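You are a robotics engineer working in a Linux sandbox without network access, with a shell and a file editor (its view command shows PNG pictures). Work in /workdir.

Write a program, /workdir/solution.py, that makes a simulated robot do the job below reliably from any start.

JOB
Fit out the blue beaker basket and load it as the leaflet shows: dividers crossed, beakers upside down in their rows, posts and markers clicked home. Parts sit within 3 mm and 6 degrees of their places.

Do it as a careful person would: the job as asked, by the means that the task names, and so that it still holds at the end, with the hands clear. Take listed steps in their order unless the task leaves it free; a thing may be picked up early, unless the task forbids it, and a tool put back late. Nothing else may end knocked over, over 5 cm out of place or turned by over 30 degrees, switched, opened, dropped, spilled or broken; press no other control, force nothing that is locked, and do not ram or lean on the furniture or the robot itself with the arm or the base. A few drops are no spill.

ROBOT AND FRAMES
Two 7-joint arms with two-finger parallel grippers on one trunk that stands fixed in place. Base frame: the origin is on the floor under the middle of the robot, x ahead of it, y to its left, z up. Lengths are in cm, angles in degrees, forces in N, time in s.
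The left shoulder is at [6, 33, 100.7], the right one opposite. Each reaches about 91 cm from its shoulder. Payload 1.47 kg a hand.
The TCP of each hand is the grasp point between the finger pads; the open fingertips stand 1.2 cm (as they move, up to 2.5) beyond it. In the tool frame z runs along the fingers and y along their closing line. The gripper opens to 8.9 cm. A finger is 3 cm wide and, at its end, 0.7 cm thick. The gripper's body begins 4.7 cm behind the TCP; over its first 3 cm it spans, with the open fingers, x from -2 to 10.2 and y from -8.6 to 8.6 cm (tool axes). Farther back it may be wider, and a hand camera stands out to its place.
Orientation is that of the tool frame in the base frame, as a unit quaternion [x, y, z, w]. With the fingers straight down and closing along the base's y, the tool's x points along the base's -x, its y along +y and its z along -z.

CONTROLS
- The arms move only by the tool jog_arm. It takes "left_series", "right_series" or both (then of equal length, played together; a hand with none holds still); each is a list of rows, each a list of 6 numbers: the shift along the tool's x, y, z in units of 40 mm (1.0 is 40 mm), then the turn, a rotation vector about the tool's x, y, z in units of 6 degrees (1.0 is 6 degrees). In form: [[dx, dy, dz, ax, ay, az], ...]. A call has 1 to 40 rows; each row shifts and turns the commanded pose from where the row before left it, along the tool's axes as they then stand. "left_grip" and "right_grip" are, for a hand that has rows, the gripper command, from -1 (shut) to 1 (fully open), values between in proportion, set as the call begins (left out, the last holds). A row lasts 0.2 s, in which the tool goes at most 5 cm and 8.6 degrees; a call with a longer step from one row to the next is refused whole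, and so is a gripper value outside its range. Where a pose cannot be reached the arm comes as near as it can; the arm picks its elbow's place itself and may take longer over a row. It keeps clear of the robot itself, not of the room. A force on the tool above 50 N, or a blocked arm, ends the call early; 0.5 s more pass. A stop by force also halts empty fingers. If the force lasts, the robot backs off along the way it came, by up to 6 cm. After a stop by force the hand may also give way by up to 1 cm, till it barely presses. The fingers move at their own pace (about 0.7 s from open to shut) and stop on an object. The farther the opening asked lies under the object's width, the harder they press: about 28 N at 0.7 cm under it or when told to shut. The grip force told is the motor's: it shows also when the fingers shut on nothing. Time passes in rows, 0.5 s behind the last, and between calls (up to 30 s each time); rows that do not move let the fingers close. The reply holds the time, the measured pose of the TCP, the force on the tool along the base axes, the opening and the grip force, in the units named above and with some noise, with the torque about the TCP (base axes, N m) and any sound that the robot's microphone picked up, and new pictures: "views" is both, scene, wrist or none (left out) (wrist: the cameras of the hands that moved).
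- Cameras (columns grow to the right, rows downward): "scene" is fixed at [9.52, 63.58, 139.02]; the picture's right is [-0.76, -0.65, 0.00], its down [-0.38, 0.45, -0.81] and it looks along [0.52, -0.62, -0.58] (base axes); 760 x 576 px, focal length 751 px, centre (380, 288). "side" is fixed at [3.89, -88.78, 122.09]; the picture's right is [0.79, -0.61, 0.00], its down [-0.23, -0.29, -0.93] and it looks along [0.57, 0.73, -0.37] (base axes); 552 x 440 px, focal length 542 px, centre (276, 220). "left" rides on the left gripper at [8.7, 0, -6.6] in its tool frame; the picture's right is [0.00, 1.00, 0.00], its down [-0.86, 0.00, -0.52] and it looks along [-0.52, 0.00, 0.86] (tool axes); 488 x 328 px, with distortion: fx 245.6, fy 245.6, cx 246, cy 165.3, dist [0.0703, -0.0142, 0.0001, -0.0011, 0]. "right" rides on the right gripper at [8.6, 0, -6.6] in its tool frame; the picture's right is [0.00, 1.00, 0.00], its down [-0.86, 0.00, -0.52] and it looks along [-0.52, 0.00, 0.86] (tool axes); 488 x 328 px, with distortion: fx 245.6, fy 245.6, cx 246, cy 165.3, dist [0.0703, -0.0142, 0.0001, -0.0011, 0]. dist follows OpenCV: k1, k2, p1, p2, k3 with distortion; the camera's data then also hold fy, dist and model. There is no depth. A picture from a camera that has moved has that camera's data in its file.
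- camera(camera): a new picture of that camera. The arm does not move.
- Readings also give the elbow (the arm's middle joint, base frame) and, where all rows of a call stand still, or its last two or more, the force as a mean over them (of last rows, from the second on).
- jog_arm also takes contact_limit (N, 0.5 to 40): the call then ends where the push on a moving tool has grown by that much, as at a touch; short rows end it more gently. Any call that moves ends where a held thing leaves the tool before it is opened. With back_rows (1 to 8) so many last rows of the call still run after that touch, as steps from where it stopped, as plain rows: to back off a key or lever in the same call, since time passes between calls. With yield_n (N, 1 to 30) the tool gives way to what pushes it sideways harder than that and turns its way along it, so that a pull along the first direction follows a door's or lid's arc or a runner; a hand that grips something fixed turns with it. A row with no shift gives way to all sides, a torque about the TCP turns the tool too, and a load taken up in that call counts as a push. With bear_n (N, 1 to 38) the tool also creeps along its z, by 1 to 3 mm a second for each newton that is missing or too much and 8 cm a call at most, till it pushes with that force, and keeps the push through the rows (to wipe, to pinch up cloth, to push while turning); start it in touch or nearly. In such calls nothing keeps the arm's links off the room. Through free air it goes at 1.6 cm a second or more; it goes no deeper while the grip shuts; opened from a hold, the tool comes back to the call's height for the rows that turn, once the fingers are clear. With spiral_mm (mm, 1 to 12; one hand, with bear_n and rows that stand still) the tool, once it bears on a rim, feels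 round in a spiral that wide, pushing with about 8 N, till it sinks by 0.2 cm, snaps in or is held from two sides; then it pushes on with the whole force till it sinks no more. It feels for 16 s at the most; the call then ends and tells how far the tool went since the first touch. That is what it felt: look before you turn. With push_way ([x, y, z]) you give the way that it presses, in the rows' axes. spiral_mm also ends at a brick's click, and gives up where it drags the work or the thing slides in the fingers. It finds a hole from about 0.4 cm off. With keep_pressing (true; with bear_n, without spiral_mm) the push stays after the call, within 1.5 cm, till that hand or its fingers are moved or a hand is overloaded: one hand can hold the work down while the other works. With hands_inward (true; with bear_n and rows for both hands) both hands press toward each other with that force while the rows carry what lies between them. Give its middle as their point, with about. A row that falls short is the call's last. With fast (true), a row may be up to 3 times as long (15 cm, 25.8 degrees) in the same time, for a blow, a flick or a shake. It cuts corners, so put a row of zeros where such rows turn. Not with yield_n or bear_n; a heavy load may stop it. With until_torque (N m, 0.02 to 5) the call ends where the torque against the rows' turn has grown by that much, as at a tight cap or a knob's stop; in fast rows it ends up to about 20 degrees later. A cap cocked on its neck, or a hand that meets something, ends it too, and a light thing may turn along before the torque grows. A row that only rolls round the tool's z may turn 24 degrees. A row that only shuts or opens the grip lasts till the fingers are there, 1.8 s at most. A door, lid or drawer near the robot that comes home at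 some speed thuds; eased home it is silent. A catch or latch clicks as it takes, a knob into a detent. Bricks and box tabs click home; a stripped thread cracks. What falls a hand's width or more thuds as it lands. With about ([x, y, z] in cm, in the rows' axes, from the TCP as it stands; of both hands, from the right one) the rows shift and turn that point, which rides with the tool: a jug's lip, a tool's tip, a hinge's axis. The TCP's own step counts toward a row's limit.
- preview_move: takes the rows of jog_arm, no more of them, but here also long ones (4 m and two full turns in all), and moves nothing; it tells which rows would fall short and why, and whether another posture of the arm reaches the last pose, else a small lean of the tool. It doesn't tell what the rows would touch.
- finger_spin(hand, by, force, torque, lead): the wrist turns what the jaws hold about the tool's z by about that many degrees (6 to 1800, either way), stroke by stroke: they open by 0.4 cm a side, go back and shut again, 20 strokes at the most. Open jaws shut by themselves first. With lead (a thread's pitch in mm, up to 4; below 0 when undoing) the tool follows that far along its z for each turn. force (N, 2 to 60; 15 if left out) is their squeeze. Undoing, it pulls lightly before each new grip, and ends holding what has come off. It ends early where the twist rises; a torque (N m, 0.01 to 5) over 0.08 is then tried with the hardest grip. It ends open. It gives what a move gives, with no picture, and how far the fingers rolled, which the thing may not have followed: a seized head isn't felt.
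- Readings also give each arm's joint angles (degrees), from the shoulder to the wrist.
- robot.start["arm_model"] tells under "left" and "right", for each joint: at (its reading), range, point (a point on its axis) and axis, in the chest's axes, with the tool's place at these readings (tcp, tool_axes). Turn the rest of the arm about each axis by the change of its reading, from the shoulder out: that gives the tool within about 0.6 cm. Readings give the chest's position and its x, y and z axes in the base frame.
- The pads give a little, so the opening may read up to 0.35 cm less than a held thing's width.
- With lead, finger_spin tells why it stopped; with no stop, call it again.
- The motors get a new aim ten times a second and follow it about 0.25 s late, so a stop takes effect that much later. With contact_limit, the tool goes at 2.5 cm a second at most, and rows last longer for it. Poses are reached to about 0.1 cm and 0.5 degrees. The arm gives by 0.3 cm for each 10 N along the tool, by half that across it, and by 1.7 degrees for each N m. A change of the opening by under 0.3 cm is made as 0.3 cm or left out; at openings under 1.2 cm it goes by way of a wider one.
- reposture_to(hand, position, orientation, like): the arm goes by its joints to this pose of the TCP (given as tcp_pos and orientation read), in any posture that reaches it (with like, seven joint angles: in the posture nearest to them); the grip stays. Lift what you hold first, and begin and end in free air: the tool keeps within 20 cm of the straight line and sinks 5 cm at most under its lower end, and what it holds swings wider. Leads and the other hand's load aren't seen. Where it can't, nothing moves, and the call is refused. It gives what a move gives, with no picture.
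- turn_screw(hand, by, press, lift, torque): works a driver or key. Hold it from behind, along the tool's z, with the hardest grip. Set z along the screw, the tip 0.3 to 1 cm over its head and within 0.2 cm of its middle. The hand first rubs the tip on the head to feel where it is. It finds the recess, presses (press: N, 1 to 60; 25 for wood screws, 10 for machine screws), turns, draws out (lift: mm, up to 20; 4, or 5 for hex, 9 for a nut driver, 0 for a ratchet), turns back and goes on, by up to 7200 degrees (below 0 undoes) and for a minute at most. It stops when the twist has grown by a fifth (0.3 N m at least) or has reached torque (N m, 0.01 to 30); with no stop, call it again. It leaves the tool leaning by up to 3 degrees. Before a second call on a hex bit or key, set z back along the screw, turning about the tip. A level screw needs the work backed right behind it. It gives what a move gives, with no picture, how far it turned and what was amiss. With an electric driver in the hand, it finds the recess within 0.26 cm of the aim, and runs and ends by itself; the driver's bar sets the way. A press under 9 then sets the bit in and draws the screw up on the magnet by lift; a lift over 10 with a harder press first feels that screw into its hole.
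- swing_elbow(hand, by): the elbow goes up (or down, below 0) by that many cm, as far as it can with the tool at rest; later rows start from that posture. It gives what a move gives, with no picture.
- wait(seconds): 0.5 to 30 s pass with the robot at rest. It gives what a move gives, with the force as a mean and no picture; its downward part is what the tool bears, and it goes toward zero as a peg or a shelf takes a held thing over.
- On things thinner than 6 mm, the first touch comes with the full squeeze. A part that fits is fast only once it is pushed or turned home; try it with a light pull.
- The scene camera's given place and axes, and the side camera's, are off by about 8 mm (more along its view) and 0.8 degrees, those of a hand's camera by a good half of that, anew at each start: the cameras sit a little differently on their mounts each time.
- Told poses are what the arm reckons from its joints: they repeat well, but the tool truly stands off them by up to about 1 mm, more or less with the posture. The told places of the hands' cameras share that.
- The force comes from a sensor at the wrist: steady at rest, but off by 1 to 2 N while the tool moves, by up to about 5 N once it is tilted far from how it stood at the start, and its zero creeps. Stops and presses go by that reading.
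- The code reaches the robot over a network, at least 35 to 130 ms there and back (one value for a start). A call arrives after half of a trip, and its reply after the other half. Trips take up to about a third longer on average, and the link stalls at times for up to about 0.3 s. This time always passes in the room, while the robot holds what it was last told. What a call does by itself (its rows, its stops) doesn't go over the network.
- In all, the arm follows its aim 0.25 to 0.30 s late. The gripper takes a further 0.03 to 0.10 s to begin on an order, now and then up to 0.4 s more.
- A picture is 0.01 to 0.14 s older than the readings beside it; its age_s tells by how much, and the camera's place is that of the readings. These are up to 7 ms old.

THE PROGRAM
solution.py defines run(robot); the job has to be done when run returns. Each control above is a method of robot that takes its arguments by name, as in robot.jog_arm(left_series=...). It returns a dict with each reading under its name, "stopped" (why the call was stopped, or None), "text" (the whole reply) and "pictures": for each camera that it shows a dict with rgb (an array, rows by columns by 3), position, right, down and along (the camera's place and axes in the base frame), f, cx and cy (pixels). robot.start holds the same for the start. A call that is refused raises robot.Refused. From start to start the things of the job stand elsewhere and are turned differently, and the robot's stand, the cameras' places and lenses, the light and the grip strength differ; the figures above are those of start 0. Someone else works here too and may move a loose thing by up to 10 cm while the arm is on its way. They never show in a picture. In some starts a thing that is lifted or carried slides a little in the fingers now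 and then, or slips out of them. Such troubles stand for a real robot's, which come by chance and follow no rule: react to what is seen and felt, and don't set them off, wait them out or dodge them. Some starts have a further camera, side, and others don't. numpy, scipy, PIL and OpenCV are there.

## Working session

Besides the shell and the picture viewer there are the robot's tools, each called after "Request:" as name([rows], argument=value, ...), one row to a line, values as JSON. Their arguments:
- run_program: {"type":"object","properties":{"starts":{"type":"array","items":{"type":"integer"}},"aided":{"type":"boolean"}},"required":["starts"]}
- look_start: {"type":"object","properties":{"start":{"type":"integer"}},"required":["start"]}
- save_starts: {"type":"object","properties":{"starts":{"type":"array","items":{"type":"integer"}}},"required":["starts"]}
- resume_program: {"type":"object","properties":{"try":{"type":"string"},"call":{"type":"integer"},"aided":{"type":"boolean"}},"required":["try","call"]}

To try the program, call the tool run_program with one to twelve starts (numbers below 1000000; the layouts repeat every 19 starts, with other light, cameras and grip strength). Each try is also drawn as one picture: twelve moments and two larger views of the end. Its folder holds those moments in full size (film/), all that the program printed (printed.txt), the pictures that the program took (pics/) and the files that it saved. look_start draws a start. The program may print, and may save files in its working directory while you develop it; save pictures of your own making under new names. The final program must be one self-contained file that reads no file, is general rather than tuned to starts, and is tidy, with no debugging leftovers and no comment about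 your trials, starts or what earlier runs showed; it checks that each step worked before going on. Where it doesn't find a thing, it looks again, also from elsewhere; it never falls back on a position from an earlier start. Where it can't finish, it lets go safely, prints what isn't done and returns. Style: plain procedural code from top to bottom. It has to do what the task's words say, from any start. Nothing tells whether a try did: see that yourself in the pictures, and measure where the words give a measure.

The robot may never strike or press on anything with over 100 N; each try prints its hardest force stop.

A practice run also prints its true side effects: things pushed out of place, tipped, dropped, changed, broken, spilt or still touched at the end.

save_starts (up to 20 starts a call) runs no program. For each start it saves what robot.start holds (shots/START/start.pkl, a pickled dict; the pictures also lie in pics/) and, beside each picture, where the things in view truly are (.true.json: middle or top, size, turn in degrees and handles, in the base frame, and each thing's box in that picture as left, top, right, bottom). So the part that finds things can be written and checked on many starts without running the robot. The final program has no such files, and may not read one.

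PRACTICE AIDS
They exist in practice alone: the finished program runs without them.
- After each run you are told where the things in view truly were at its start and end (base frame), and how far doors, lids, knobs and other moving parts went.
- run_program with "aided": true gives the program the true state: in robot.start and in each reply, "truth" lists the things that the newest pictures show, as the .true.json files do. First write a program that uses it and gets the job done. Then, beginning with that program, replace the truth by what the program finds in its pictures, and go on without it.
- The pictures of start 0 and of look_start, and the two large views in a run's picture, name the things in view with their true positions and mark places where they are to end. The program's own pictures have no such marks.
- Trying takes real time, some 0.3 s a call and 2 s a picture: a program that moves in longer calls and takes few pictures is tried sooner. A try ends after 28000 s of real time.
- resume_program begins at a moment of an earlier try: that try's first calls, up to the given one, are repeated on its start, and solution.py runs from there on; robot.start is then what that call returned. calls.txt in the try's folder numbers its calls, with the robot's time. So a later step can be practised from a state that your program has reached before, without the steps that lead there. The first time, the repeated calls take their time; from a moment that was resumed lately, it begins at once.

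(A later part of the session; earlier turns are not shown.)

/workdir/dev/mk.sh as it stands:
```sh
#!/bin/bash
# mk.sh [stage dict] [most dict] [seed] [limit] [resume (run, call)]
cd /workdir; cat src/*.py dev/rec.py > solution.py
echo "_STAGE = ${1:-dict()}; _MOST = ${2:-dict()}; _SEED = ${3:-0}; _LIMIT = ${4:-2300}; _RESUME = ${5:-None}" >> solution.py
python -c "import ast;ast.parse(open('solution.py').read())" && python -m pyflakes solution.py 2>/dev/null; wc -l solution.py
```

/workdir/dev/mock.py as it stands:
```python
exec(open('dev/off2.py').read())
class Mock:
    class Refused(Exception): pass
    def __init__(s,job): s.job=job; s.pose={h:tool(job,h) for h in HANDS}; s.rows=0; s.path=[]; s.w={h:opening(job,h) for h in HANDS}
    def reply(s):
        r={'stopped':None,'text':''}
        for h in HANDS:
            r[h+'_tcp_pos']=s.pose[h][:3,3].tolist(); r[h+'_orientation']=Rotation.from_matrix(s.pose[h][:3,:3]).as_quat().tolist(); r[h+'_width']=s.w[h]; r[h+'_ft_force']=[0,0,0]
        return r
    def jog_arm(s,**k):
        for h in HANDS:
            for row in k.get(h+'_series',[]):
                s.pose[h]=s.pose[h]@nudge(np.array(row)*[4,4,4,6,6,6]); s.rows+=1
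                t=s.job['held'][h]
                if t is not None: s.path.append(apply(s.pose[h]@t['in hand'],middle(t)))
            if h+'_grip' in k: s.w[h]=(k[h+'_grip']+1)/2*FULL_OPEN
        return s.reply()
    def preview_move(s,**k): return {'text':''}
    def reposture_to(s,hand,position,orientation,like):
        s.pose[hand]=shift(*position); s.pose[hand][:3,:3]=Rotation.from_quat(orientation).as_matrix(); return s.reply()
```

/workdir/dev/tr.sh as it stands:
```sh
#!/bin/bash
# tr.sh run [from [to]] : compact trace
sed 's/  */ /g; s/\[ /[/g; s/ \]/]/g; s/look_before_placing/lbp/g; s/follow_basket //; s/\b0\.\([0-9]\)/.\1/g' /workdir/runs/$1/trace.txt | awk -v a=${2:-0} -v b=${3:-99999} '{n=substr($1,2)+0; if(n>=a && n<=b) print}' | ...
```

```bash
cd /workdir && cat src/b_move.py
```

```text
# ---------------------------------------------------------------- moving the arms

def note(job, reply):
    """Keep a reply's readings and whatever was heard, and let held things follow the hands."""
    job["readings"].update(reply)
    job["heard"] += " " + str(reply.get("heard", ""))
    for hand, thing in job["held"].items():
        if thing is not None:
            thing["pose"] = tool(job, hand) @ thing["in hand"]
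    return reply


def tool(job, hand):
    pose = shift(*job["readings"][hand + "_tcp_pos"])
    pose[:3, :3] = Rotation.from_quat(job["readings"][hand + "_orientation"]).as_matrix()
    return pose


def opening(job, hand):
    return job["readings"][hand + "_width"]


def force(job, hand):
    return np.array(job["readings"][hand + "_ft_force"])


def rows_through(start, poses, step, angle):
    """Rows for jog_arm that lead straight from pose to pose."""
    rows = []
    for goal in poses:
        way = as_step(inverse(start) @ goal)
        count = max(1, int(np.ceil(max(np.linalg.norm(way[:3]) / step, np.linalg.norm(way[3:]) / angle))))
        for k in range(count):
            along = Rotation.from_rotvec(-way[3:] * k / count, degrees=True).apply(way[:3] / count)
            rows.append(np.r_[along / 4, way[3:] / count / 6].tolist())
        start = goal
    return rows


def jog(job, hand, rows, **options):
    return note(job, job["robot"].jog_arm(**{hand + "_series": rows}, **options))


def glide(job, hand, poses, step=3.0, **options):
    """Lead the tool through some poses. Tells why it stopped short, or None."""
    rows = rows_through(job["aim"][hand], poses, step, 7.0)
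    stopped = None
    while rows and not stopped:
        reply = jog(job, hand, rows[:40], **options)
        stopped = reply["stopped"] or ("fell short" if "short" in reply["text"] else None)
        rows = rows[40:]
    job["aim"][hand] = poses[-1]
    miss = as_step(inverse(poses[-1]) @ tool(job, hand))
    off_aim = np.linalg.norm(miss[:3]) > 0.3 or np.linalg.norm(miss[3:]) > 1.2
    if stopped or (off_aim and np.linalg.norm(force(job, hand)) < 4):
        job["aim"][hand] = tool(job, hand)
    return stopped


def set_fingers(job, hand, width):
    jog(job, hand, [[0.0] * 6], **{hand + "_grip": float(np.clip(2 * width / FULL_OPEN - 1, -1, 1))})
    return opening(job, hand)


def in_reach(job, hand, poses):
    """Whether the arm, from its present posture, can follow a path."""
    rows = rows_through(job["aim"][hand], poses, 60.0, 60.0)
    try:
        return "fall short" not in job["robot"].preview_move(**{hand + "_series": rows})["text"]
    except job["robot"].Refused:
        return False


def arm_strain(job, hand, poses):
    """For each pose: how much the arm could still stretch, how far it is from being folded up, the wrist's
    bearing from the shoulder, and the hand's roll from the stop where its camera faces the shoulder."""
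    poses = np.asarray(poses)
    axis = poses[:, :3, 2]
    arm = poses[:, :3, 3] - HAND_LENGTH * axis - job["shoulder"][hand]
    along = (arm * axis).sum(1)
    across = np.linalg.norm(arm - along[:, None] * axis, axis=1)
    span = np.hypot(across - WRIST_LINK, along)
    bearing = np.degrees(np.arctan2(arm[:, 1], arm[:, 0]))
    roll = (np.degrees(np.arctan2(-poses[:, 0, 1], poses[:, 1, 1])) - bearing) % 360
    return STRETCH - span, np.minimum(span - 15, np.hypot(arm[:, 0], arm[:, 1]) - 14), bearing, roll


def arm_cost(job, hand, poses):
    """A penalty for poses near the limits of the arm; infinite beyond them."""
    stretch, fold, _, roll = arm_strain(job, hand, poses)
    to_stop = np.minimum(roll, 360 - roll)
    to_other_arm = np.linalg.norm(np.asarray(poses)[:, :2, 3] - job["shoulder"][other(hand)][:2], axis=1)
    cost = (0.15 * np.maximum(3 - stretch, 0) ** 2 + 0.02 * np.maximum(8 - fold, 0) ** 2
            + 0.004 * np.maximum(25 - to_stop, 0) ** 2 + 0.05 * np.maximum(27 - to_other_arm, 0) ** 2)
    return np.where((stretch < 0.3) | (fold < 0) | (to_stop < 7), np.inf, cost)


def present_roll(job, hand):
    wrist = job["readings"][hand + "_joint angles"][6]
    guess = 180 + wrist if hand == "left" else 180 - wrist
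    roll = arm_strain(job, hand, [job["aim"][hand]])[3][0]
    return roll + 360 * round((guess - roll) / 360)


def keep_over_table(job, hand, path):
    """Draw a path in from the table's front edge, so that what the hand carries would stay on it if it fell."""
    thing, inward = job["held"][hand], job["table"]["pose"][:3, 0]
    insets = (apply_each(path @ thing["in hand"], middle(thing)[None])[:, 0] - job["table"]["pose"][:3, 3]) @ inward
    wanted = min(3.6 + HEIGHT[thing["kind"]] / 2, insets[[0, -1]].max() + 3)
    path[1:-1, :3, 3] += np.outer(np.maximum(wanted - insets, 0), inward)[1:-1]


def keep_within_reach(job, hand, path):
    """Draw a path in toward the shoulder wherever the arm is too short for it."""
    stretch, _, bearing, _ = arm_strain(job, hand, path)
    outward = np.c_[np.cos(np.radians(bearing)), np.sin(np.radians(bearing))]
    path[:, :2, 3] -= np.where(stretch < 0.1, 0.6 - 1.3 * stretch, 0)[:, None] * outward


def slope_is_clear(low, high, points, things):
    """Whether a body has room on the way between two poses, or at least as much as at the lower one."""
    if np.allclose(low[:2, 3], high[:2, 3]):
        return True
    steps = np.outer(np.linspace(0, 1, 9), np.r_[high[:3, 3] - low[:3, 3], 0, 0, 0])
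    room = clearances(nudge(steps) @ low, points, things)
    return room.min() > min(room[0] - 0.05, 1.0)


def routes(job, hand, start, goal, points, things, floor):
    """Ways up, across and down that keep the hand's points clear of the things, the lowest above `floor` and the
    straightest first. The hand rolls the way round that its wrist allows. Each is told by its poses across."""
    _, _, bearing, roll = arm_strain(job, hand, [start, goal])
    spin = roll[1] - present_roll(job, hand) + bearing[1] - bearing[0]
    tilts = [turn("z", -heading(pose)) @ shift(*-pose[:3, 3]) @ pose for pose in (start, goal)]
    tilt = as_step(inverse(tilts[0]) @ tilts[1])
    distance = np.linalg.norm(goal[:2, 3] - start[:2, 3])
    count = int(max(distance / 16, abs(spin) / 50, np.linalg.norm(tilt) / 50)) + 1
    shares = np.linspace(0, 1, 9)
    timings = {0: shares, 2: 1 - (1 - shares) ** 2, 2.1: shares ** 2}
    bow = np.minimum(1, 4 * np.minimum(shares, 1 - shares))
    carrying = job["held"][hand] is not None
    choices = itertools.product(np.arange(0, 24, 1.0), (0, 5, -5, 10, 18), timings)
    for rise, back, timing in sorted(choices, key=lambda o: o[0] + (1.0 if carrying else 0.5) * abs(o[1]) + o[2]):
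        ends = np.array([start[:3, 3], goal[:3, 3]])
        ends[:, 2] = np.maximum(ends[:, 2], floor + rise)
        across = nudge(np.outer(timings[timing], (0, 0, 0, 0, 0, spin))) @ turn("z", heading(start)) @ tilts[0]
        across = across @ nudge(np.outer(timings[timing], tilt))
        across[:, :3, 3] = ends[0] + shares[:, None] * (ends[1] - ends[0]) - np.outer(bow, (back, 0, 0))
        if carrying and distance > 5:
            keep_over_table(job, hand, across)
        keep_within_reach(job, hand, across)
        legs = np.array([as_step(step) for step in inverse(across[:-1]) @ across[1:]])
        between = across[:-1, None] @ nudge(legs[:, None] * np.arange(count)[:, None] / count)
        path = np.r_[between.reshape(-1, 4, 4), across[-1:]]
        stretch, fold = arm_strain(job, hand, path)[:2]
        beyond_reach = min(stretch.min(), fold.min()) < min(0, stretch[0], fold[0])
        if beyond_reach or clearances(path, points[::12], things).min() < 0.2:
            continue
        room, along = clearances(path, points, things), np.linspace(0, 4, len(path))
        wanted = np.minimum(1.3, np.minimum(room[0] + along, room[-1] + along[::-1]) - 0.05)
        higher = clearances(raised(path[[0, -1]], 1.5), points, things)
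        if (room < wanted).any() or (room[[0, -1]] <= np.clip(higher - 0.6, 0.2, 1.2)).any():
            continue
        if slope_is_clear(start, across[0], points, things) and slope_is_clear(goal, across[-1], points, things):
            plain = not back and not timing and distance < 5 and abs(spin) < 25 and np.linalg.norm(tilt) < 25
            yield list(across[::8 if plain else 1])


def load_points(job, hand):
    """The hand's points, with those of what it holds."""
    points = hand_skin(round(opening(job, hand), 1))
    thing = job["held"][hand]
    if thing is not None:
        points = np.r_[points, apply(thing["in hand"], part_skin(thing["kind"]))]
    return points


def obstacles(job, hand):
    """What a hand has to keep clear of."""
    return without(job["things"], job["held"][hand]) + [hand_at(tool(job, other(hand)), opening(job, other(hand)))]


def way_out(job, hand, pose, points, things):
    """Where the hand is close to something, a pose with more room a short straight way off, best of all upward."""
    room = clearances([pose], points, things)[0]
    if room > 1.3:
        return pose
    angles = np.arange(12) * np.pi / 6
    ways = unit(np.array([(0, 0, 1)] + [(np.cos(angle), np.sin(angle), up) for up in (1, 0) for angle in angles]))
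    poses = nudge(np.c_[ways, 0 * ways][:, None] * np.arange(1, 7)[:, None]) @ pose
    rooms = clearances(poses.reshape(-1, 4, 4), points, things, 1.5).reshape(len(ways), -1)
    stretch = arm_strain(job, hand, poses.reshape(-1, 4, 4))[0].reshape(rooms.shape)
    usable = np.minimum.accumulate((rooms > room - 0.05) & (stretch > 0.2), 1)
    rooms = np.maximum.accumulate(np.where(usable, rooms, room), 1)
    best = (rooms.sum(1) + ways[:, 2]).argmax()
    return poses[best, rooms[best].argmax()] if rooms[best].max() > room + 0.2 else pose


def follow(job, hand, legs):
    """Go along the legs of a way through free air. Tells what went wrong, or None."""
    for leg in legs:
        stopped = glide(job, hand, leg)
        if stopped or np.linalg.norm(force(job, hand)) > 15:
            return stopped or "the hand met something"
    return None


def travel(job, hand, goal):
    """Take the hand to a pose by a clear way: above everything if it is empty, and low if it carries something,
    except for a divider, which can slide far down in the fingers. Tells what went wrong, or None."""
    start, points, things = job["aim"][hand], load_points(job, hand), obstacles(job, hand)
    far = np.linalg.norm(goal[:3, 3] - start[:3, 3]) > 3
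    first, last = (way_out(job, hand, pose, points, things) if far else pose for pose in (start, goal))
    floors = [min(first[2, 3], last[2, 3])]
    if job["held"][hand] is None:
        hanging = max(pose[2, 3] - apply(pose, points)[:, 2].min() for pose in (start, goal))
        floors.insert(0, max(floors[0], job["level"] + TALLEST + hanging))
    elif job["held"][hand]["kind"] in DIVIDERS:
        floors.insert(0, max(first[2, 3], last[2, 3]))
    for floor in floors:
        for across in itertools.islice(routes(job, hand, first, last, points, things, floor), 0, 9, 3):
            if in_reach(job, hand, [first, *across, last, goal]):
                legs = zip(([first], across[:1], across[1:], [last], [goal]),
                           (start, first, across[0], across[-1], last))
                return follow(job, hand, [leg for leg, before in legs if not np.allclose(leg[-1], before, atol=0.01)])
    return NO_WAY


def park_pose(job, hand, roll):
    side = 1 if hand == "left" else -1
    place = job["shoulder"][hand] + (27, 14 * side, 4)
    return shift(*place) @ pointing(np.degrees(np.arctan2(14 * side, 27)) + roll, 0)


def strayed(job, hand):
    """Whether an arm has left its plain posture, elbow up."""
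    return abs(job["readings"][hand + "_joint angles"][2]) > 40


def park(job, hand, roll=None):
    """Draw a hand back to its own side. If its arm has strayed or is to have another roll, put that right."""
    present = float(np.clip(present_roll(job, hand), 35, 325))
    goal = park_pose(job, hand, present)
    stuck = np.linalg.norm(goal[:3, 3] - tool(job, hand)[:3, 3]) > 3 and travel(job, hand, goal)
    if not stuck and (roll or strayed(job, hand)):
        roll = roll or present
        goal = park_pose(job, hand, roll)
        like = [-27, -35, 0, 135, 0, 80, roll - 180 if hand == "left" else 180 - roll]
        try:
            note(job, job["robot"].reposture_to(hand=hand, position=goal[:3, 3].tolist(), like=like,
                                                orientation=Rotation.from_matrix(goal[:3, :3]).as_quat().tolist()))
            job["aim"][hand] = tool(job, hand)
        except job["robot"].Refused:
            pass


def other(hand):
    return HANDS[1 - HANDS.index(hand)]


def go_and_face(job, hand, point, distance, yaw, pitch=0.0):
    """Aim the hand's camera at a point from about that direction. Tells whether it got there."""
    poses, costs = [], []
    for d_yaw, d_pitch, scale in itertools.product(range(-60, 61, 15), range(-20, 31, 10), (1.0, 0.85, 1.2)):
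        pose = pointing(yaw + d_yaw, pitch + d_pitch)
        camera = pose @ job["mount"][hand]
        sight = camera[:3, 2] - 0.08 * camera[:3, 1]
        poses.append(shift(*(np.asarray(point) - scale * distance * sight - camera[:3, 3])) @ pose)
        costs.append((d_yaw / 30) ** 2 + (d_pitch / 15) ** 2 + 4 * abs(scale - 1))
    costs = costs + arm_cost(job, hand, poses)
    order = [k for k in np.argsort(costs) if np.isfinite(costs[k])]
    points = load_points(job, hand)
    clear = (k for k in order if clearances([poses[k]], points, obstacles(job, hand))[0] > 2.0)
    return any(travel(job, hand, poses[k]) is None for k in itertools.islice(clear, 6))
```

```bash
cd /workdir && sed -n 150,200p dev/rec.py; bash dev/mk.sh
```

```text
        for e in old_log: rec.start.update({k: v for k, v in e[2].items() if k != 'pictures'})
    _S['rng'] = np.random.default_rng(int(rec.start['pictures']['scene']['rgb'].sum()) + _SEED)
    try:
        _run(rec)
        _judge()
    except Exception:
        _t(_tb.format_exc()); _print("halted" if _tb.format_exc().endswith("TimeoutError\n") else _tb.format_exc()[-400:])
    finally:
        _print('cpu', round(_time.process_time() - t), 'real', round(_time.time() - _S['w']), 'pics', len(_SNAPS))
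        _pickle.dump((rec.start, _LOG, _SNAPS), open('log.pkl', 'wb'))
        _pickle.dump((rec.start, _JOBS), open('jobs.pkl', 'wb'))
2413 solution.py
```

Request:
run_program(starts=[201], aided=true)

```text
start 201: the program ran to its end; ended at 1229 s after 730 calls; force stops 0; side effects: none; picture: runs/048_start201/film.png
truly, at the start (base frame, cm): beaker basket middle [66.8, 0.0, 76.2], turned -90.0 degrees; yellow divider middle [63.4, -37.9, 77.3], turned -98.0 degrees; white divider middle [59.4, -37.4, 77.3], turned -98.0 degrees; yellow divider middle [55.5, -36.8, 77.3], turned -98.0 degrees; white divider middle [51.5, -36.2, 77.3], turned -98.0 degrees; red beaker middle [73.1, 28.5, 79.2], turned 90.0 degrees; red beaker middle [64.0, 37.0, 79.2], turned 90.0 degrees; red beaker middle [82.3, 20.0, 79.2], turned 90.0 degrees; white beaker middle [63.9, 20.0, 78.7], turned 90.0 degrees; white beaker middle [82.4, 37.0, 78.7], turned 90.0 degrees; white beaker middle [73.2, 37.0, 78.7], turned 90.0 degrees; steel beaker middle [82.3, 28.5, 78.2], turned 90.0 degrees; steel beaker middle [73.1, 20.0, 78.2], turned 90.0 degrees; steel beaker middle [63.9, 28.5, 78.2], turned 90.0 degrees; stacking post middle [52.7, 39.5, 79.1], turned 90.0 degrees; stacking post middle [52.7, 35.3, 79.1], turned 90.0 degrees
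truly, at the end (base frame, cm): beaker basket middle [67.0, 0.0, 76.2], turned -90.0 degrees; yellow divider middle [67.3, -4.0, 77.2], turned 0.0 degrees; white divider middle [71.3, 0.0, 77.2], turned -90.0 degrees; yellow divider middle [67.2, 4.0, 77.2], turned 0.0 degrees; white divider middle [63.3, 0.0, 77.2], turned -90.0 degrees; red beaker middle [75.3, 0.1, 79.3], turned 70.0 degrees; red beaker middle [75.4, 8.1, 79.3], turned 56.0 degrees; red beaker middle [75.3, -7.9, 79.3], turned 69.0 degrees; white beaker middle [67.3, -8.1, 78.8], turned 70.0 degrees; white beaker middle [67.2, 8.1, 78.8], turned 70.0 degrees; white beaker middle [67.4, -0.1, 78.8], turned 60.0 degrees; steel beaker middle [59.1, 8.1, 78.3], turned 70.0 degrees; steel beaker middle [59.3, -8.2, 78.3], turned 61.0 degrees; steel beaker middle [59.2, 0.0, 78.3], turned 60.0 degrees; stacking post middle [80.5, -13.1, 80.5], turned 93.0 degrees; stacking post middle [80.4, 13.2, 80.5], turned 110.0 degrees
post: not seated
post: laid down
The basket is fitted out and loaded.
err mm 000121111211211--
cpu 96 real 1277 pics 106
```

```bash
cd /workdir && cp old/solution_final4.py solution.py; bash dev/tr.sh 048_start201 415 | grep -v "known\|rim" | head -90; cat dev/dry.py | head -40
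```

```text
[415 676s] glide put l err [-.29 -.22 -.83] F [.3 .3 -.3] w 1.88
[420 680s] pic 62 left lbp
[420 680s] fit basket q .43 [.03 -.02 0. 0. 0. -.03] T [-.08 -.06 -.05] tilt 0/0
[423 685s] pic 63 right lbp
[423 685s] fit measure_in_hand post q .67 [-.27 0. -.23 .13 2.47 -.01] T [.23 -.68 -.87] tilt 5/3
[426 690s] glide lead l 4 err [.06 0. .04] F [.3 .1 -.1] w 1.88
[427 694s] glide lead l 10 STOP err [.18 .02 1.38] F [.5 .2 .4] w 1.88
[428 695s] glide click_home l err [-.11 .03 .46] F [-1.7 .8 5.9] w 1.88
[429 696s] glide click_home l err [-.01 -0. .89] F [-1.3 .4 9.] w 1.88
[430 698s] glide click_home l err [.09 -.05 1.31] F [-1.4 .1 13.6] w 1.88
[431 699s] glide click_home l err [.14 -.02 1.73] F [-1.1 -.8 17.1] w 1.88
[432 701s] glide click_home l err [.26 -.04 2.14] F [-.7 -1.3 20.8] w 1.88
[433 702s] glide click_home l err [.33 -.09 2.56] F [.1 -2.2 23.2] w 1.88
[434 703s] glide click_home l err [.44 -.13 2.94] F [-.2 -2.8 27.8] w 1.88
[434 703s] SEAT False off [.7 -.57 1.59] F [-.2 -2.8 27.8] []
[438 706s] pic 64 left lbp
[438 706s] fit basket q .19 [-.01 .01 0. 0. 0. .07] T [-.09 -.05 -.05] tilt 0/0
[441 711s] pic 65 right lbp
[441 711s] fit basket q .79 [.13 -.05 0. 0. 0. -.11] T [.05 -.1 -.05] tilt 0/0
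[441 711s] fit basket q .79 [0. -0. 0. 0. 0. 0.] T [.05 -.1 -.05] tilt 0/0
[441 711s] fit measure_in_hand post q .43 [-.08 -.01 -.1 -0. 1.92 .02] T [.67 -1.15 -1.08] tilt 15/1
[441 711s] fit measure_in_hand post q .54 [-.02 .03 -.32 .16 .42 -.08] T [.52 -1.02 1.06] tilt 15/0
[444 717s] glide lead l 4 err [-.28 .02 -.16] F [.1 .4 -.1] w 1.88
[445 720s] ! jog_arm {'left hand out of reach, approached as far as the arm can': 'row 10 (row 10: the arm is stretched; short by .3 cm and .0 degrees)'}
[445 720s] glide lead l 10 STOP err [-.04 .15 1.13] F [-.4 .6 3.1] w 1.88
[446 721s] glide click_home l err [.03 -.04 .43] F [-1.6 .5 6.7] w 1.88
[447 723s] glide click_home l err [.15 -.09 .86] F [-1.4 -.5 10.4] w 1.88
[448 724s] glide click_home l err [.23 -.1 1.28] F [-1. -1.2 13.5] w 1.88
[449 725s] glide click_home l err [.31 -.17 1.65] F [-.7 -2. 16.4] w 1.88
[450 727s] glide click_home l err [.4 -.21 2.06] F [0. -3.3 19.6] w 1.88
[451 728s] glide click_home l err [.47 -.26 2.4] F [1.1 -4.5 22.6] w 1.88
[452 730s] glide click_home l err [.49 -.27 2.74] F [1.7 -6.2 24.7] w 1.88
[452 730s] SEAT False off [.64 -.8 1.13] F [1.7 -6.2 24.7] []
[453 732s] TROUBLE put not seated
[453 732s] SAY post: not seated
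[454 733s] glide give_up_hold l err [-.07 -.09 -.38] F [.1 .3 -.6] w 1.88
[461 747s] glide lead l 3 STOP err [.05 0. .84] F [-.4 1.4 0.] w 1.88
[463 750s] FORGET recover post [52.7 39.6 78.8]
[470 770s] glide follow r err [.18 -.1 -.42] F [.3 .1 .4] w 2.2
[482 789s] pics look_again [66, 67, 68, 69]
[482 789s] fit basket q .55 [-0. .1 0. 0. 0. .04] T [.05 -.01 -.05] tilt 0/0
[482 789s] fit basket q .54 [0. -0. 0. 0. 0. -0.] T [.05 -.01 -.05] tilt 0/0
[493 813s] pics look_around [70, 71, 72]
[493 813s] upright post 1
[493 813s] fallen post pics [70, 71, 72, 66, 67, 68, 69] near [52.7 39.6 78.8] 22
[493 813s] .69 [55. 37.3 75.6] [.99 -.04 -.11] T [-.05 -.01 .04] tilt 96/96
[493 813s] .69 [55.1 37.3 75.6] [.99 -.04 -.1] T [-.03 -.01 .04] tilt 96/96
[493 813s] .69 [55.1 37.3 75.6] [.99 -.04 -.1] T [-.03 -.01 .04] tilt 96/96
[504 843s] pics look_around [73, 74, 75]
[504 843s] fallen post pics [73, 74, 75, 70, 71, 72] near [55. 37.3 75.6] 11.0
[504 843s] .68 [55.1 37.3 75.5] [.99 -.04 -.11] T [.03 -.02 -.05] tilt 96/96
[504 843s] .68 [55.1 37.3 75.5] [.99 -.04 -.11] T [.03 -.02 -.05] tilt 96/96
[504 843s] .68 [55.1 37.3 75.5] [.99 -.04 -.11] T [.03 -.02 -.05] tilt 96/96
[504 843s] settled [55.13 37.28 75.55] [.99 -.04 -.11] T [.03 -.02 -.05] tilt 96/96
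[504 843s] WORK post 2
[504 843s] TAKE post left tilt 6->0 yaw 177->30 w 1.9 cost 2.4(.5) from [55.1 37.3 75.5] to [77.1 30.8 75.3]
[510 854s] pic 76 left take
[510 854s] fit take post q .74 [-.15 .02 .01 -.01 .14 .01] T [-.12 0. -.04] tilt 96/96
[512 859s] grip l 1.88 27.9
[518 868s] pic 77 left set_down
[518 868s] fit measure_in_hand post q .76 [-.11 -0. .09 -0. -.59 -.07] T [.1 .08 -.02] tilt 90/91
[519 872s] glide lead l 3 STOP err [.07 -.11 1.09] F [-.2 1. .2] w 1.83
[521 874s] TROUBLE set_down laid down
[521 874s] SAY post: laid down
[521 874s] FORGET recover post [73.3 28.5 75.4]
[525 882s] glide follow l err [0. -.36 .12] F [-.1 1.2 -.4] w 3.25
[539 907s] pics look_again [78, 79, 80, 81]
[539 907s] fit basket q .54 [.04 -.02 0. 0. 0. .01] T [.09 -.02 -.05] tilt 0/0
[539 907s] fit basket q .54 [0. -0. 0. 0. 0. -0.] T [.09 -.02 -.05] tilt 0/0
[551 934s] pics look_around [82, 83, 84]
[551 934s] upright post 1
[551 934s] fallen post pics [82, 83, 84, 78, 79, 80, 81] near [73.3 28.5 75.4] 22
[551 934s] .60 [73.3 28.5 75.4] [-.87 -.5 -0.] T [.06 .09 .11] tilt 90/90
[551 934s] .60 [73.3 28.5 75.4] [-.87 -.5 -0.] T [.06 .09 .11] tilt 90/90
[551 934s] .59 [73.3 28.5 75.4] [-.87 -.5 -.01] T [.06 .09 .1] tilt 90/90
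[562 963s] pics look_around [85, 86, 87]
[562 963s] fallen post pics [85, 86, 87, 82, 83, 84] near [73.3 28.5 75.4] 11.0
[562 963s] .60 [73.2 28.5 75.3] [-.87 -.5 -.01] T [.05 .09 .04] tilt 90/91
[562 963s] .60 [73.2 28.5 75.3] [-.87 -.5 -.01] T [.05 .09 .04] tilt 90/91
[562 963s] .60 [73.2 28.5 75.3] [-.87 -.5 -.01] T [.05 .08 .04] tilt 90/91
[562 963s] settled [73.25 28.49 75.34] [-.87 -.5 -.01] T [.05 .09 .04] tilt 90/91
[562 963s] WORK post 3
[562 963s] TAKE post left tilt 35->54 yaw 30->120 w 1.9 cost 8.0(1.9) from [73.2 28.5 75.3] to [80.7 -13.1 75.9]
[568 980s] pic 88 left take
[568 980s] fit take post q .70 [-.04 -.06 .02 .04 -.17 -.64] T [0. .02 .06] tilt 90/91
[570 985s] grip l 1.88 28.2
[577 996s] pic 89 left lbp
[577 996s] fit basket q .71 [-.14 .01 0. 0. 0. .08] T [-.05 -.02 -.05] tilt 0/0
[577 996s] fit measure_in_hand post q .69 [.13 -.01 -.11 -.06 1.22 .01] T [-.02 .1 .08] tilt 2/1
[578 997s] glide lead l 4 err [.03 .02 -.04] F [.2 .4 .1] w 1.88
# planner-only dry run of whole jobs
exec(open('dev/u16.py').read().split("if __name__")[0])
exec(open('dev/mock.py').read().split('\n',1)[1])
class M2(Mock):
    def __init__(s,job):
        Mock.__init__(s,job); s.roll={h:present_roll(job,h) for h in HANDS}
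    def reply(s):
        r=Mock.reply(s)
        for h in HANDS:
            q=arm_strain(s.job,h,[s.pose[h]])[3][0]; s.roll[h]=q+360*round((s.roll[h]-q)/360)
            r[h+'_joint angles']=[0,0,0,0,0,0,s.roll[h]-180 if h=='left' else 180-s.roll[h]]
        return r
    def jog_arm(s,**k):
        for h in HANDS:
            if h+'_series' in k:
                for row in k[h+'_series']:
                    Mock.jog_arm(s,**{h+'_series':[row]}); s.reply()
                    t=s.job['held'][h]; pts=load_points(s.job,h)
                    if s.check and np.abs(row).max()>.3:
                        c=clearances([s.pose[h]],pts,obstacles(s.job,h))[0]
                        if c<0.1: s.low.append((h,round(c,2),s.pose[h][:3,3].round(1).tolist()))
            if h+'_grip' in k:
                s.w[h]=(k[h+'_grip']+1)/2*FULL_OPEN
                if k[h+'_grip']==-1: s.w[h]=s.width
        return s.reply()
    def reposture_to(s,hand,position,orientation,like):
        s.roll[hand]=like[6]+180 if hand=='left' else 180-like[6]; return Mock.reposture_to(s,hand,position,orientation,like)
M2.check=True
def snap(*a): return None
def showing(*a): return []
def measure_in_hand(*a): pass
def look_before_placing(job,hand,both):
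    if both: stand_by(job,other(hand),job['held'][hand]['kind'])
    return True
def _seat(job,hand,goal,attempt):
    job['robot'].check=False; lead(job,hand,goal,1,4); job['robot'].check=True; return True
seat_beaker=seat_divider=click_home=_seat
def finish(job,hand,thing,place):
    thing.pop('fallen',None); thing['pose'],place['thing']=goal_of(job,place),thing
_take=take
```

```bash
cd /workdir && bash dev/tr.sh 048_start201 385 415 | grep -v "known\|rim" | head -40; bash dev/tr.sh 048_start201 578 | grep "TAKE\|SEAT\|TROUBLE\|!" | head -30; cat dev/u16.py | head -40; for r in 029_start125 020_start106 016_start87 015_start68; do echo $r; bash dev/tr.sh $r | grep "TAKE post" ; done
```

```text
[386 606s] glide lead l 4 err [-.04 .11 -.03] F [.4 .2 -.2] w 1.88
[387 608s] glide lead l 10 STOP err [.06 -.01 2.22] F [0. -.1 .8] w 1.88
[387 608s] SEAT False off [.06 -.04 2.52] F [0. -.1 .8] []
[390 609s] pic 58 left lbp
[390 609s] fit basket q .45 [-.07 .03 0. 0. 0. -.01] T [-.16 -.04 -.05] tilt 0/0
[393 614s] pic 59 right lbp
[393 614s] fit measure_in_hand post q .56 [-.04 .02 -.11 .09 .81 -.03] T [.15 -.24 -.07] tilt 4/1
[396 619s] glide lead l 4 err [-.11 .05 -.05] F [.4 .4 -.3] w 1.88
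[397 621s] glide lead l 10 STOP err [-.01 .09 2.17] F [.6 -.4 .8] w 1.88
[398 638s] ! jog_arm {'the left tool went since the first touch': '[-.06, -.03, -.22]'}
[398 638s] SEAT False off [.15 .15 2.24] F [1.2 -.1 8.5] []
[400 640s] glide put l err [-.28 -.17 -.93] F [-.2 -.1 -.2] w 1.88
[405 644s] pic 60 left lbp
[405 644s] fit basket q .57 [-.05 .01 0. 0. 0. .03] T [-.11 -.03 -.05] tilt 0/0
[408 648s] pic 61 right lbp
[408 648s] fit measure_in_hand post q .55 [.02 .03 -.17 -.03 -.6 -.06] T [-.07 -.19 -.46] tilt 4/1
[411 654s] glide lead l 4 err [.04 .04 .14] F [.4 .2 -.3] w 1.88
[412 657s] glide lead l 10 STOP err [.16 -.02 1.76] F [.3 .3 1.] w 1.88
[413 674s] ! jog_arm {'the left tool went since the first touch': '[.03, -.26, -.19]'}
[413 674s] SEAT False off [.38 -.27 1.87] F [.5 1. 7.9] []
[415 676s] glide put l err [-.29 -.22 -.83] F [.3 .3 -.3] w 1.88
[584 1007s] ! jog_arm {'heard': 'snap'}
[584 1007s] SEAT True off [.26 -.33 .12] F [-3.2 2.1 16.8] ['snap']
[587 1011s] TAKE post left tilt 20->20 yaw 120->140 w 1.9 cost 1.3(.0) from [52.5 35.4 79.] to [80.4 13.2 75.9]
[607 1041s] ! jog_arm {'heard': 'snap'}
[607 1041s] SEAT True off [.08 .09 .03] F [-3.8 1.6 15.9] ['snap']
[610 1046s] TAKE post left tilt 0->0 yaw 120->80 w 1.9 cost .4(.0) from [52.7 26.9 79.1] to [54.2 -13.3 75.9]
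[631 1075s] ! jog_arm {'heard': 'snap'}
[631 1075s] SEAT True off [-.07 .02 .07] F [-4. 2.6 19.3] ['snap']
[634 1080s] TAKE post left tilt 0->0 yaw 120->100 w 1.9 cost .2(.0) from [52.6 31.1 79.] to [54.2 13.1 75.9]
[650 1099s] SEAT False off [.08 .11 2.4] F [-1. 1.5 .1] []
[658 1108s] ! jog_arm {'heard': 'snap'}
[658 1108s] SEAT True off [-.01 -.02 .08] F [-6.1 2. 20.4] ['snap']
[661 1112s] TAKE orange marker left tilt 10->10 yaw -170->-180 w 2.0 cost 2.7(.5) from [48. 40.8 74.9] to [53.5 -7.1 76.9]
[682 1146s] ! jog_arm {'heard': 'snap'}
[682 1146s] SEAT True off [-.02 .05 -.25] F [-.9 .5 20.3] ['snap']
[685 1149s] TAKE green marker left tilt 16->10 yaw -152->-180 w 2.0 cost 1.8(.5) from [56.7 24.6 75.5] to [53.4 7. 76.9]
[701 1176s] SEAT False off [.1 .01 1.08] F [-.4 1.6 -.2] []
[708 1184s] ! jog_arm {'heard': 'snap'}
[708 1184s] SEAT True off [.15 -.01 .25] F [-3.8 2.3 16.9] ['snap']
exec(open('dev/off2.py').read())
def state(run,kind,nth=0):
    st,J=pickle.load(open('runs/%s/jobs.pkl'%run,'rb')); L=pickle.load(open('runs/%s/log.pkl'%run,'rb'))[1]
    for n,b in J.items():
        job=pickle.loads(b); pl=next(p for p in job['places'] if p['thing'] is None and p['tries']<=MOST_TRIES)
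        if pl['kind']==kind:
            nth-=1
            if nth<0: break
    for t in job['things']: t['shape']=SHAPES[t['kind']]
    job['readings']=dict(st)
    for e in L[:n]: job['readings'].update(e[2])
    job['stances']={}; job['failed']={h:[] for h in HANDS}; return job,pl
def desc(r):
    if not r: return 'NONE'
    g = r['grip']['pose']; s = r['start'] @ g; e = r.get('end', r['start']) @ g
    return '%s tilt %d->%d yaw %d->%d cost %.1f(%.1f)' % (r['hand'][0], 180 - lean(s), 180 - lean(e), round(heading(s)), round(heading(e)), r['cost'], r['grip']['cost'])
LAY={0:(61.8,-5),1:(56.8,0),2:(56.8,5),3:(51.8,5),5:(55.3,-9.6),6:(53,.9),7:(61.8,5),9:(51.8,10),10:(61.8,10),11:(66.8,0),16:(51.8,-10),18:(40.8,-4.2)}
if __name__=='__main__':
  job,pl=state('015_start74','post'); sh=dict(job['shoulder'])
  leaf=[t for t in job['things'] if t['kind']=='leaflet'][0]
  V={"new":SHAPES["leaflet"],
   }
  for k,(x,y) in LAY.items():
    job['shoulder']={h:sh[h]+(61.8-x,-5-y,0) for h in HANDS}; out=[]
    for name,shape in V.items():
        leaf['shape']=shape; job['stances']={}
        out.append(desc(plan_move(job,loose(job,'post'),[goal_of(job,pl)],job['things'])))
    print(k,' | '.join(out))
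029_start125
[461 798s] TAKE post right tilt 45->45 yaw 180->140 w 1.9 cost 5.6(1.0) from [52.7 26.9 79.1] to [80.3 -13. 76.]
[499 860s] TAKE post left tilt 20->20 yaw -110->-180 w 1.9 cost 1.3(.0) from [52.7 31. 79.1] to [80.2 13.3 76.]
[525 900s] TAKE post left tilt 0->0 yaw -120->-170 w 1.9 cost .6(.0) from [52.7 35.3 79.1] to [53.9 -13.1 76.]
[553 938s] TAKE post left tilt 0->0 yaw -120->-150 w 1.9 cost .3(.0) from [52.7 39.4 79.1] to [54. 13.3 76.]
020_start106
[576 1126s] TAKE post right tilt 35->35 yaw 0->-40 w 1.9 cost 4.8(1.0) from [52.7 27. 79.1] to [80.4 -12.9 76.]
[613 1186s] TAKE post left tilt 20->20 yaw -120->-180 w 1.9 cost 1.3(.0) from [52.7 31.2 79.1] to [80.3 13.4 76.]
[677 1310s] TAKE post right tilt 30->30 yaw -100->-100 w 1.3 cost 5.5(2.0) from [58. 34.2 74.9] to relay
[717 1395s] TAKE post left tilt 0->0 yaw -60->-110 w 1.9 cost .5(.0) from [52.7 35.3 79.1] to [54.1 -12.9 76.]
[739 1429s] TAKE post left tilt 0->0 yaw -60->-90 w 1.9 cost .3(.0) from [52.7 39.5 79.1] to [54.1 13.4 76.]
016_start87
[428 659s] TAKE post right tilt 50->50 yaw 180->130 w 1.9 cost 6.5(1.0) from [52.7 27. 79.1] to [80.2 -13.3 76.]
[454 710s] TAKE post left tilt 20->20 yaw -110->-169 w 1.9 cost 1.2(.0) from [52.7 31.1 79.1] to [80.1 13.1 76.]
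[479 749s] TAKE post left tilt 0->0 yaw -120->-170 w 1.9 cost .5(.0) from [52.7 35.3 79.1] to [53.9 -13.3 76.]
[502 782s] TAKE post left tilt 0->0 yaw -120->-150 w 1.9 cost .3(.0) from [52.7 39.5 79.1] to [54. 12.9 76.]
015_start68
[347 578s] TAKE post right tilt 30->30 yaw 10->-40 w 1.9 cost 3.9(.3) from [52.7 26.9 79.1] to [80.4 -12.9 76.]
[392 652s] TAKE post left tilt 20->20 yaw -110->-180 w 1.9 cost 1.1(.0) from [52.7 31.1 79.1] to [80.4 13.4 76.]
[419 695s] TAKE post left tilt 0->0 yaw -120->-170 w 1.9 cost .5(.0) from [52.6 35.3 79.2] to [54.1 -13. 76.]
[440 730s] TAKE post left tilt 0->0 yaw -120->-150 w 1.9 cost .3(.0) from [52.6 39.5 79.1] to [54.2 13.4 76.]
```

```bash
cd /workdir && bash dev/tr.sh 048_start201 360 386 | grep -v "known\|rim" | head -30; cat dev/off2.py | head -20; sed -n 1,200p src/a_head.py
```

```text
[360 561s] pic 53 left finish
[360 561s] fit basket q .77 [-.02 .01 0. 0. 0. .08] T [.04 -.01 -.05] tilt 0/0
[360 561s] fit finish steel beaker q .83 [-0. -.02 0. 0. 0. 0.] T [.02 0. -.05] tilt 180/180
[360 561s] done put None
[360 561s] WORK post 1
[360 561s] TAKE post left tilt 50->49 yaw 170->120 w 1.9 cost 7.9(1.9) from [52.6 39.6 79.] to [80.6 -13.1 75.9]
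[366 570s] pic 54 left take
[366 570s] fit take post q .90 [.05 -.06 0. 0. 0. 0.] T [-.03 .03 -.06] tilt 0/0
[368 575s] grip l 1.88 28.3
[375 586s] pic 55 left lbp
[375 586s] fit basket q .80 [-.17 -.05 0. 0. 0. .14] T [-.12 -.07 -.05] tilt 0/0
[375 586s] fit measure_in_hand post q .73 [-.2 .02 .11 .17 1.7 -.05] T [.14 -.26 .05] tilt 0/2
[376 588s] glide lead l 4 err [.07 .23 -.07] F [.3 .4 -.4] w 1.88
[377 591s] glide lead l 10 STOP err [.07 .05 2.32] F [-.1 -.1 1.3] w 1.88
[377 591s] SEAT False off [.06 .02 2.63] F [-.1 -.1 1.3] []
[380 592s] pic 56 left lbp
[380 592s] fit basket q .41 [.03 -.01 0. 0. 0. -.03] T [-.19 -.08 -.05] tilt 0/0
[383 600s] pic 57 right lbp
[383 600s] fit basket q .79 [.14 -.01 0. 0. 0. -.15] T [-.08 -.07 -.05] tilt 0/0
[383 600s] fit basket q .79 [0. 0. 0. 0. 0. 0.] T [-.08 -.07 -.05] tilt 0/0
[383 600s] fit measure_in_hand post q .65 [.19 .01 -.04 .01 -.05 -.01] T [.1 -.13 .05] tilt 2/0
[386 606s] glide lead l 4 err [-.04 .11 -.03] F [.4 .2 -.2] w 1.88
exec(open('dev/off.py').read())
def runlog(run):
    return pickle.load(open(glob.glob('/workdir/runs/%s*'%run)[0]+'/log.pkl','rb'))
def restore(L,i):
    """job and picture as at snap i"""
    s,l,sn=L; e=sn[i]
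    job={'readings':dict(s),'held':{h:None for h in HANDS},'balance':e['balance'],'mount':e['mount'],'heard':'','places':places(),'failed':{h:[] for h in HANDS},'stances':{},'last seen':{},'chance':np.random.default_rng(0)}
    for n,k,r in l[:e['n']]: job['readings'].update(r)
    job['shoulder']={h:np.array(s["chest position"]) + s["arm_model"][h]["point"][1] for h in HANDS}
    job['aim']={h:tool(job,h) for h in HANDS}
    job['things']=[]
    for kind,pose,held,placed,*views in e['things']:
        t=new_thing(kind,pose); job['things'].append(t)
        if views and views[0] is not None: t['fallen']=True
        if kind=='basket': job['basket']=t; job['level']=pose[2,3]; job['centre']=pose[:3,3]
        if kind=='table': job['table']=t
        if placed: min([p for p in job['places'] if p['kind']==kind],key=lambda p:np.linalg.norm(goal_of(job,p)[:3,3]-pose[:3,3]))['thing']=t
        if held:
            h=min(HANDS,key=lambda h:np.linalg.norm(tool(job,h)[:3,3]-pose[:3,3])); job['held'][h]=t; t['in hand']=inverse(tool(job,h))@pose
    return job,picture_at(L,i,job)
"""Fit out the blue beaker basket and load it as its leaflet shows.

Every thing is modelled as a few convex solids. The same solids serve to find a thing (their outline is
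fitted to the edges in the hand cameras' pictures) and to keep the hands clear of it. Lengths are in cm,
angles in degrees, and a pose is a 4 x 4 matrix in the robot's base frame.
"""
import functools
import itertools

import cv2
import numpy as np
from scipy.optimize import least_squares
from scipy.spatial import ConvexHull
from scipy.spatial.transform import Rotation

HANDS = ("left", "right")
BEAKERS = ("red beaker", "white beaker", "steel beaker")
DIVIDERS = ("white divider", "yellow divider")
MARKERS = ("orange marker", "green marker")
PARTS = BEAKERS + ("post",) + DIVIDERS[::-1] + MARKERS

# The basket's frame: origin on the table under the middle of the floor grid, studs toward -x.
FLOOR, WALL_TOP, WALL_IN, WALL_OUT = 0.5, 4.52, 12.13, 12.49
GROOVE, CELL, SOCKET, POST_FOOT = 4.0, 8.05, 13.15, 2.0
STUD_X, STUD_Y, TAB_TOP, STUD_TOP = -13.95, 7.0, 3.0, 4.07

HEIGHT = {"red beaker": 9.5, "white beaker": 8.5, "steel beaker": 7.6, "white divider": 5.4,
          "yellow divider": 5.4, "post": 9.0, "orange marker": 2.2, "green marker": 2.2}
TALLEST = 11.5
GRID_BARS = 24
TABLE_DEPTH, TABLE_LENGTH = 44.0, 102.0

# The arm: from the TCP to the wrist's cross link, that link, and from there to the shoulder when stretched.
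HAND_LENGTH, WRIST_LINK, STRETCH = 24.7, 7.6, 64.8
FULL_OPEN = 8.9
MOST_TRIES = 10
NO_WAY, ASKEW = "no clear way within reach", "askew in the fingers"


# ---------------------------------------------------------------- poses

def shift(x=0.0, y=0.0, z=0.0):
    pose = np.eye(4)
    pose[:3, 3] = x, y, z
    return pose


def turn(axis, degrees):
    pose = np.eye(4)
    pose[:3, :3] = Rotation.from_euler(axis, degrees, degrees=True).as_matrix()
    return pose


def nudge(steps):
    """The pose for a shift and a rotation vector, given as six numbers; or many such poses."""
    flat = np.array(steps, float).reshape(-1, 6)
    poses = np.tile(np.eye(4), (len(flat), 1, 1))
    poses[:, :3, :3] = Rotation.from_rotvec(flat[:, 3:], degrees=True).as_matrix()
    poses[:, :3, 3] = flat[:, :3]
    return poses.reshape(np.shape(steps)[:-1] + (4, 4))


def as_step(pose):
    return np.r_[pose[:3, 3], Rotation.from_matrix(pose[:3, :3]).as_rotvec(degrees=True)]


def inverse(pose):
    return np.linalg.inv(pose)


def apply(pose, points):
    return np.asarray(points) @ pose[:3, :3].T + pose[:3, 3]


def apply_each(poses, points):
    poses = np.asarray(poses)
    return points @ poses[:, :3, :3].transpose(0, 2, 1) + poses[:, None, :3, 3]


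def raised(pose, by):
    return shift(z=by) @ pose


def unit(vectors):
    return vectors / (np.linalg.norm(vectors, axis=-1, keepdims=True) + 1e-12)


def heading(pose):
    """The turn of a pose about the vertical, told by its y axis."""
    return np.degrees(np.arctan2(-pose[0, 1], pose[1, 1]))


def lean(pose):
    return np.degrees(np.arccos(np.clip(pose[2, 2], -1, 1)))


def apart(first, second):
    """The angle between some directions and others."""
    return np.degrees(np.arccos(np.clip(np.sum(first * second, -1), -1, 1)))


def pointing(yaw, pitch):
    """Fingers down, closing along y; pitched so that the tips lead and the camera trails; then yawed."""
    return turn("z", yaw) @ turn("y", 180 - pitch)


# ---------------------------------------------------------------- shapes

def solid(corners, spacing=0.4):
    """A convex solid: its face planes, and samples along its edges with the normals of the two faces."""
    corners = np.asarray(corners, float)
    hull = ConvexHull(corners)
    samples = []
    for face, (triangle, neighbours) in enumerate(zip(hull.simplices, hull.neighbors)):
        for k, other in enumerate(neighbours):
            first, second = hull.equations[face, :3], hull.equations[other, :3]
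            if other > face and first @ second < 0.99999:
                a, b = corners[np.delete(triangle, k)]
                length = np.linalg.norm(b - a)
                count = max(1, round(np.linalg.norm((b - a) / spacing)))
                samples += [(a + (i + 0.5) / count * (b - a), (b - a) / length, first, second) for i in range(count)]
    return {"planes": np.unique(hull.equations.round(5), axis=0), "edges": np.array(samples),
            "triangles": corners[hull.simplices], "low": corners.min(0), "high": corners.max(0)}


def box(xs, ys, zs, spacing=0.4):
    return solid(list(itertools.product(xs, ys, zs)), spacing)


def revolved(profile, x=0.0, y=0.0, sides=40, spacing=0.3):
    angles = np.arange(sides) * 2 * np.pi / sides
    return solid([(x + r * np.cos(a), y + r * np.sin(a), z) for r, z in profile for a in angles], spacing)


def basket_shape():
    parts = []
    for bar in np.arange(-11, 12, 2):
        across, along = (bar - 0.3, bar + 0.3), (-12, 12)
        parts += [box(across, along, (0.08, FLOOR), 2 / 3), box(along, across, (0.08, FLOOR), 2 / 3)]
    for side in (-1, 1):
        across, along = (side * WALL_IN, side * WALL_OUT), (-WALL_OUT, WALL_OUT)
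        parts += [box(across, along, (0.1, WALL_TOP)), box(along, across, (0.1, WALL_TOP)),
                  box((-14.97, -WALL_OUT), (side * STUD_Y - 1.1, side * STUD_Y + 1.1), (2.35, TAB_TOP), 0.3),
                  revolved([(0.35, TAB_TOP), (0.35, STUD_TOP)], STUD_X, side * STUD_Y, 8)]
        parts += [revolved([(1.2, 0.1), (1.2, WALL_TOP)], side * SOCKET, y, 24)
                  for y in (-SOCKET, SOCKET)]
    return parts


def divider_shape(slots_up):
    outline = [(12.03, 0), (12.03, 5.0), (11.63, 5.4)]
    return [solid([(side * x, y, z if slots_up else 5.4 - z) for x, z in outline
                   for side in (-1, 1) for y in (-0.15, 0.15)], np.array([0.6, 1.0, 0.15]))]


def prism(section, ys, spacing):
    return solid([(x, y, z) for x, z in section for y in ys], spacing)


# The table's origin is its front left corner; that of the leaflet and the shade behind it is the lower left corner
# of its page. That of the rack, the tray and the holder lies amid the feet of the parts that wait on them. The wall
# includes its fittings and, left of the table, a door's handle.
LEAFLET_PAGE = [prism(((0, 0), (14.4, 26.7), (14.5, 26.7), (0.1, 0)), (0, -42.4), 1.0)]
SHAPES = {
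    "basket": basket_shape(),
    "white divider": divider_shape(True),
    "yellow divider": divider_shape(False),
    "post": [revolved([(0.93, 2.5), (0.93, 8.9), (0.84, 9.0)], sides=24, spacing=0.2),
             revolved([(0.5, 0), (0.67, 0.2), (0.67, 2.5)], sides=24, spacing=0.2)],
    "table": [box((0, TABLE_DEPTH), (-TABLE_LENGTH, 0), (-2.0, 0), 1.5)],
    "wall": [box((TABLE_DEPTH - out, 99), ys, zs, 99) for out, ys, zs in
             ((0.5, (-200, 100), (-99, 36)), (2.5, (-200, 100), (36, 99)), (6, (8, 100), (-99, 99)))],
    "leaflet": [prism(((-0.5, 0), (13.7, 27), (15.6, 27), (1.2, 0)), (0.15, -42.8), 1.0),
                box((0, 18.5), (0, -42.4), (0, 0.2), 1.0)],
    "shade": [prism(((0, 0), (14.4, 27), (22, 27), (22, 0)), (-0.5, -42.4), 99)],
    "rack": [box((-7.5, 7.5), (-10, 10), (-0.6, -0.1))]
    + [box((x - 0.55, x + 0.55), (y - 0.6, y + 0.6), (0, 2.0)) for x in (-6, -2, 2, 6) for y in (-8.5, 8.5)],
    "tray": [box((-13.3, 13.3), (-12.3, 12.3), (-0.4, -0.1))]
    + [box((12.9 * side, 13.4 * side), (-12.3, 12.3), (-0.4, 0.8)) for side in (-1, 1)]
    + [box((-13.3, 13.3), (11.9 * side, 12.4 * side), (-0.4, 0.8)) for side in (-1, 1)],
    "holder": [box((-3, 3), (-15.3, 8.7), (-0.6, -0.1))]
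    + [revolved([(1.1, 0), (1.1, 1.8)], 0, y, 12) for y in (-6.3, -2.1, 2.1, 6.3)],
}
for name in BEAKERS:
    SHAPES[name] = [revolved([(3.12, 0), (2.305, HEIGHT[name] - 0.15), (2.18, HEIGHT[name])])]
for name in MARKERS:
    SHAPES[name] = [revolved([(0.93, 0), (0.99, 0.08), (0.99, 2.02), (0.83, 2.2)], sides=24, spacing=0.15)]


def new_thing(kind, pose, shape=None):
    return {"kind": kind, "pose": pose, "shape": shape or SHAPES[kind]}


def without(things, *skip):
    return [thing for thing in things if not any(thing is skipped for skipped in skip)]


def family(kind):
    return kind.split()[-1]
```

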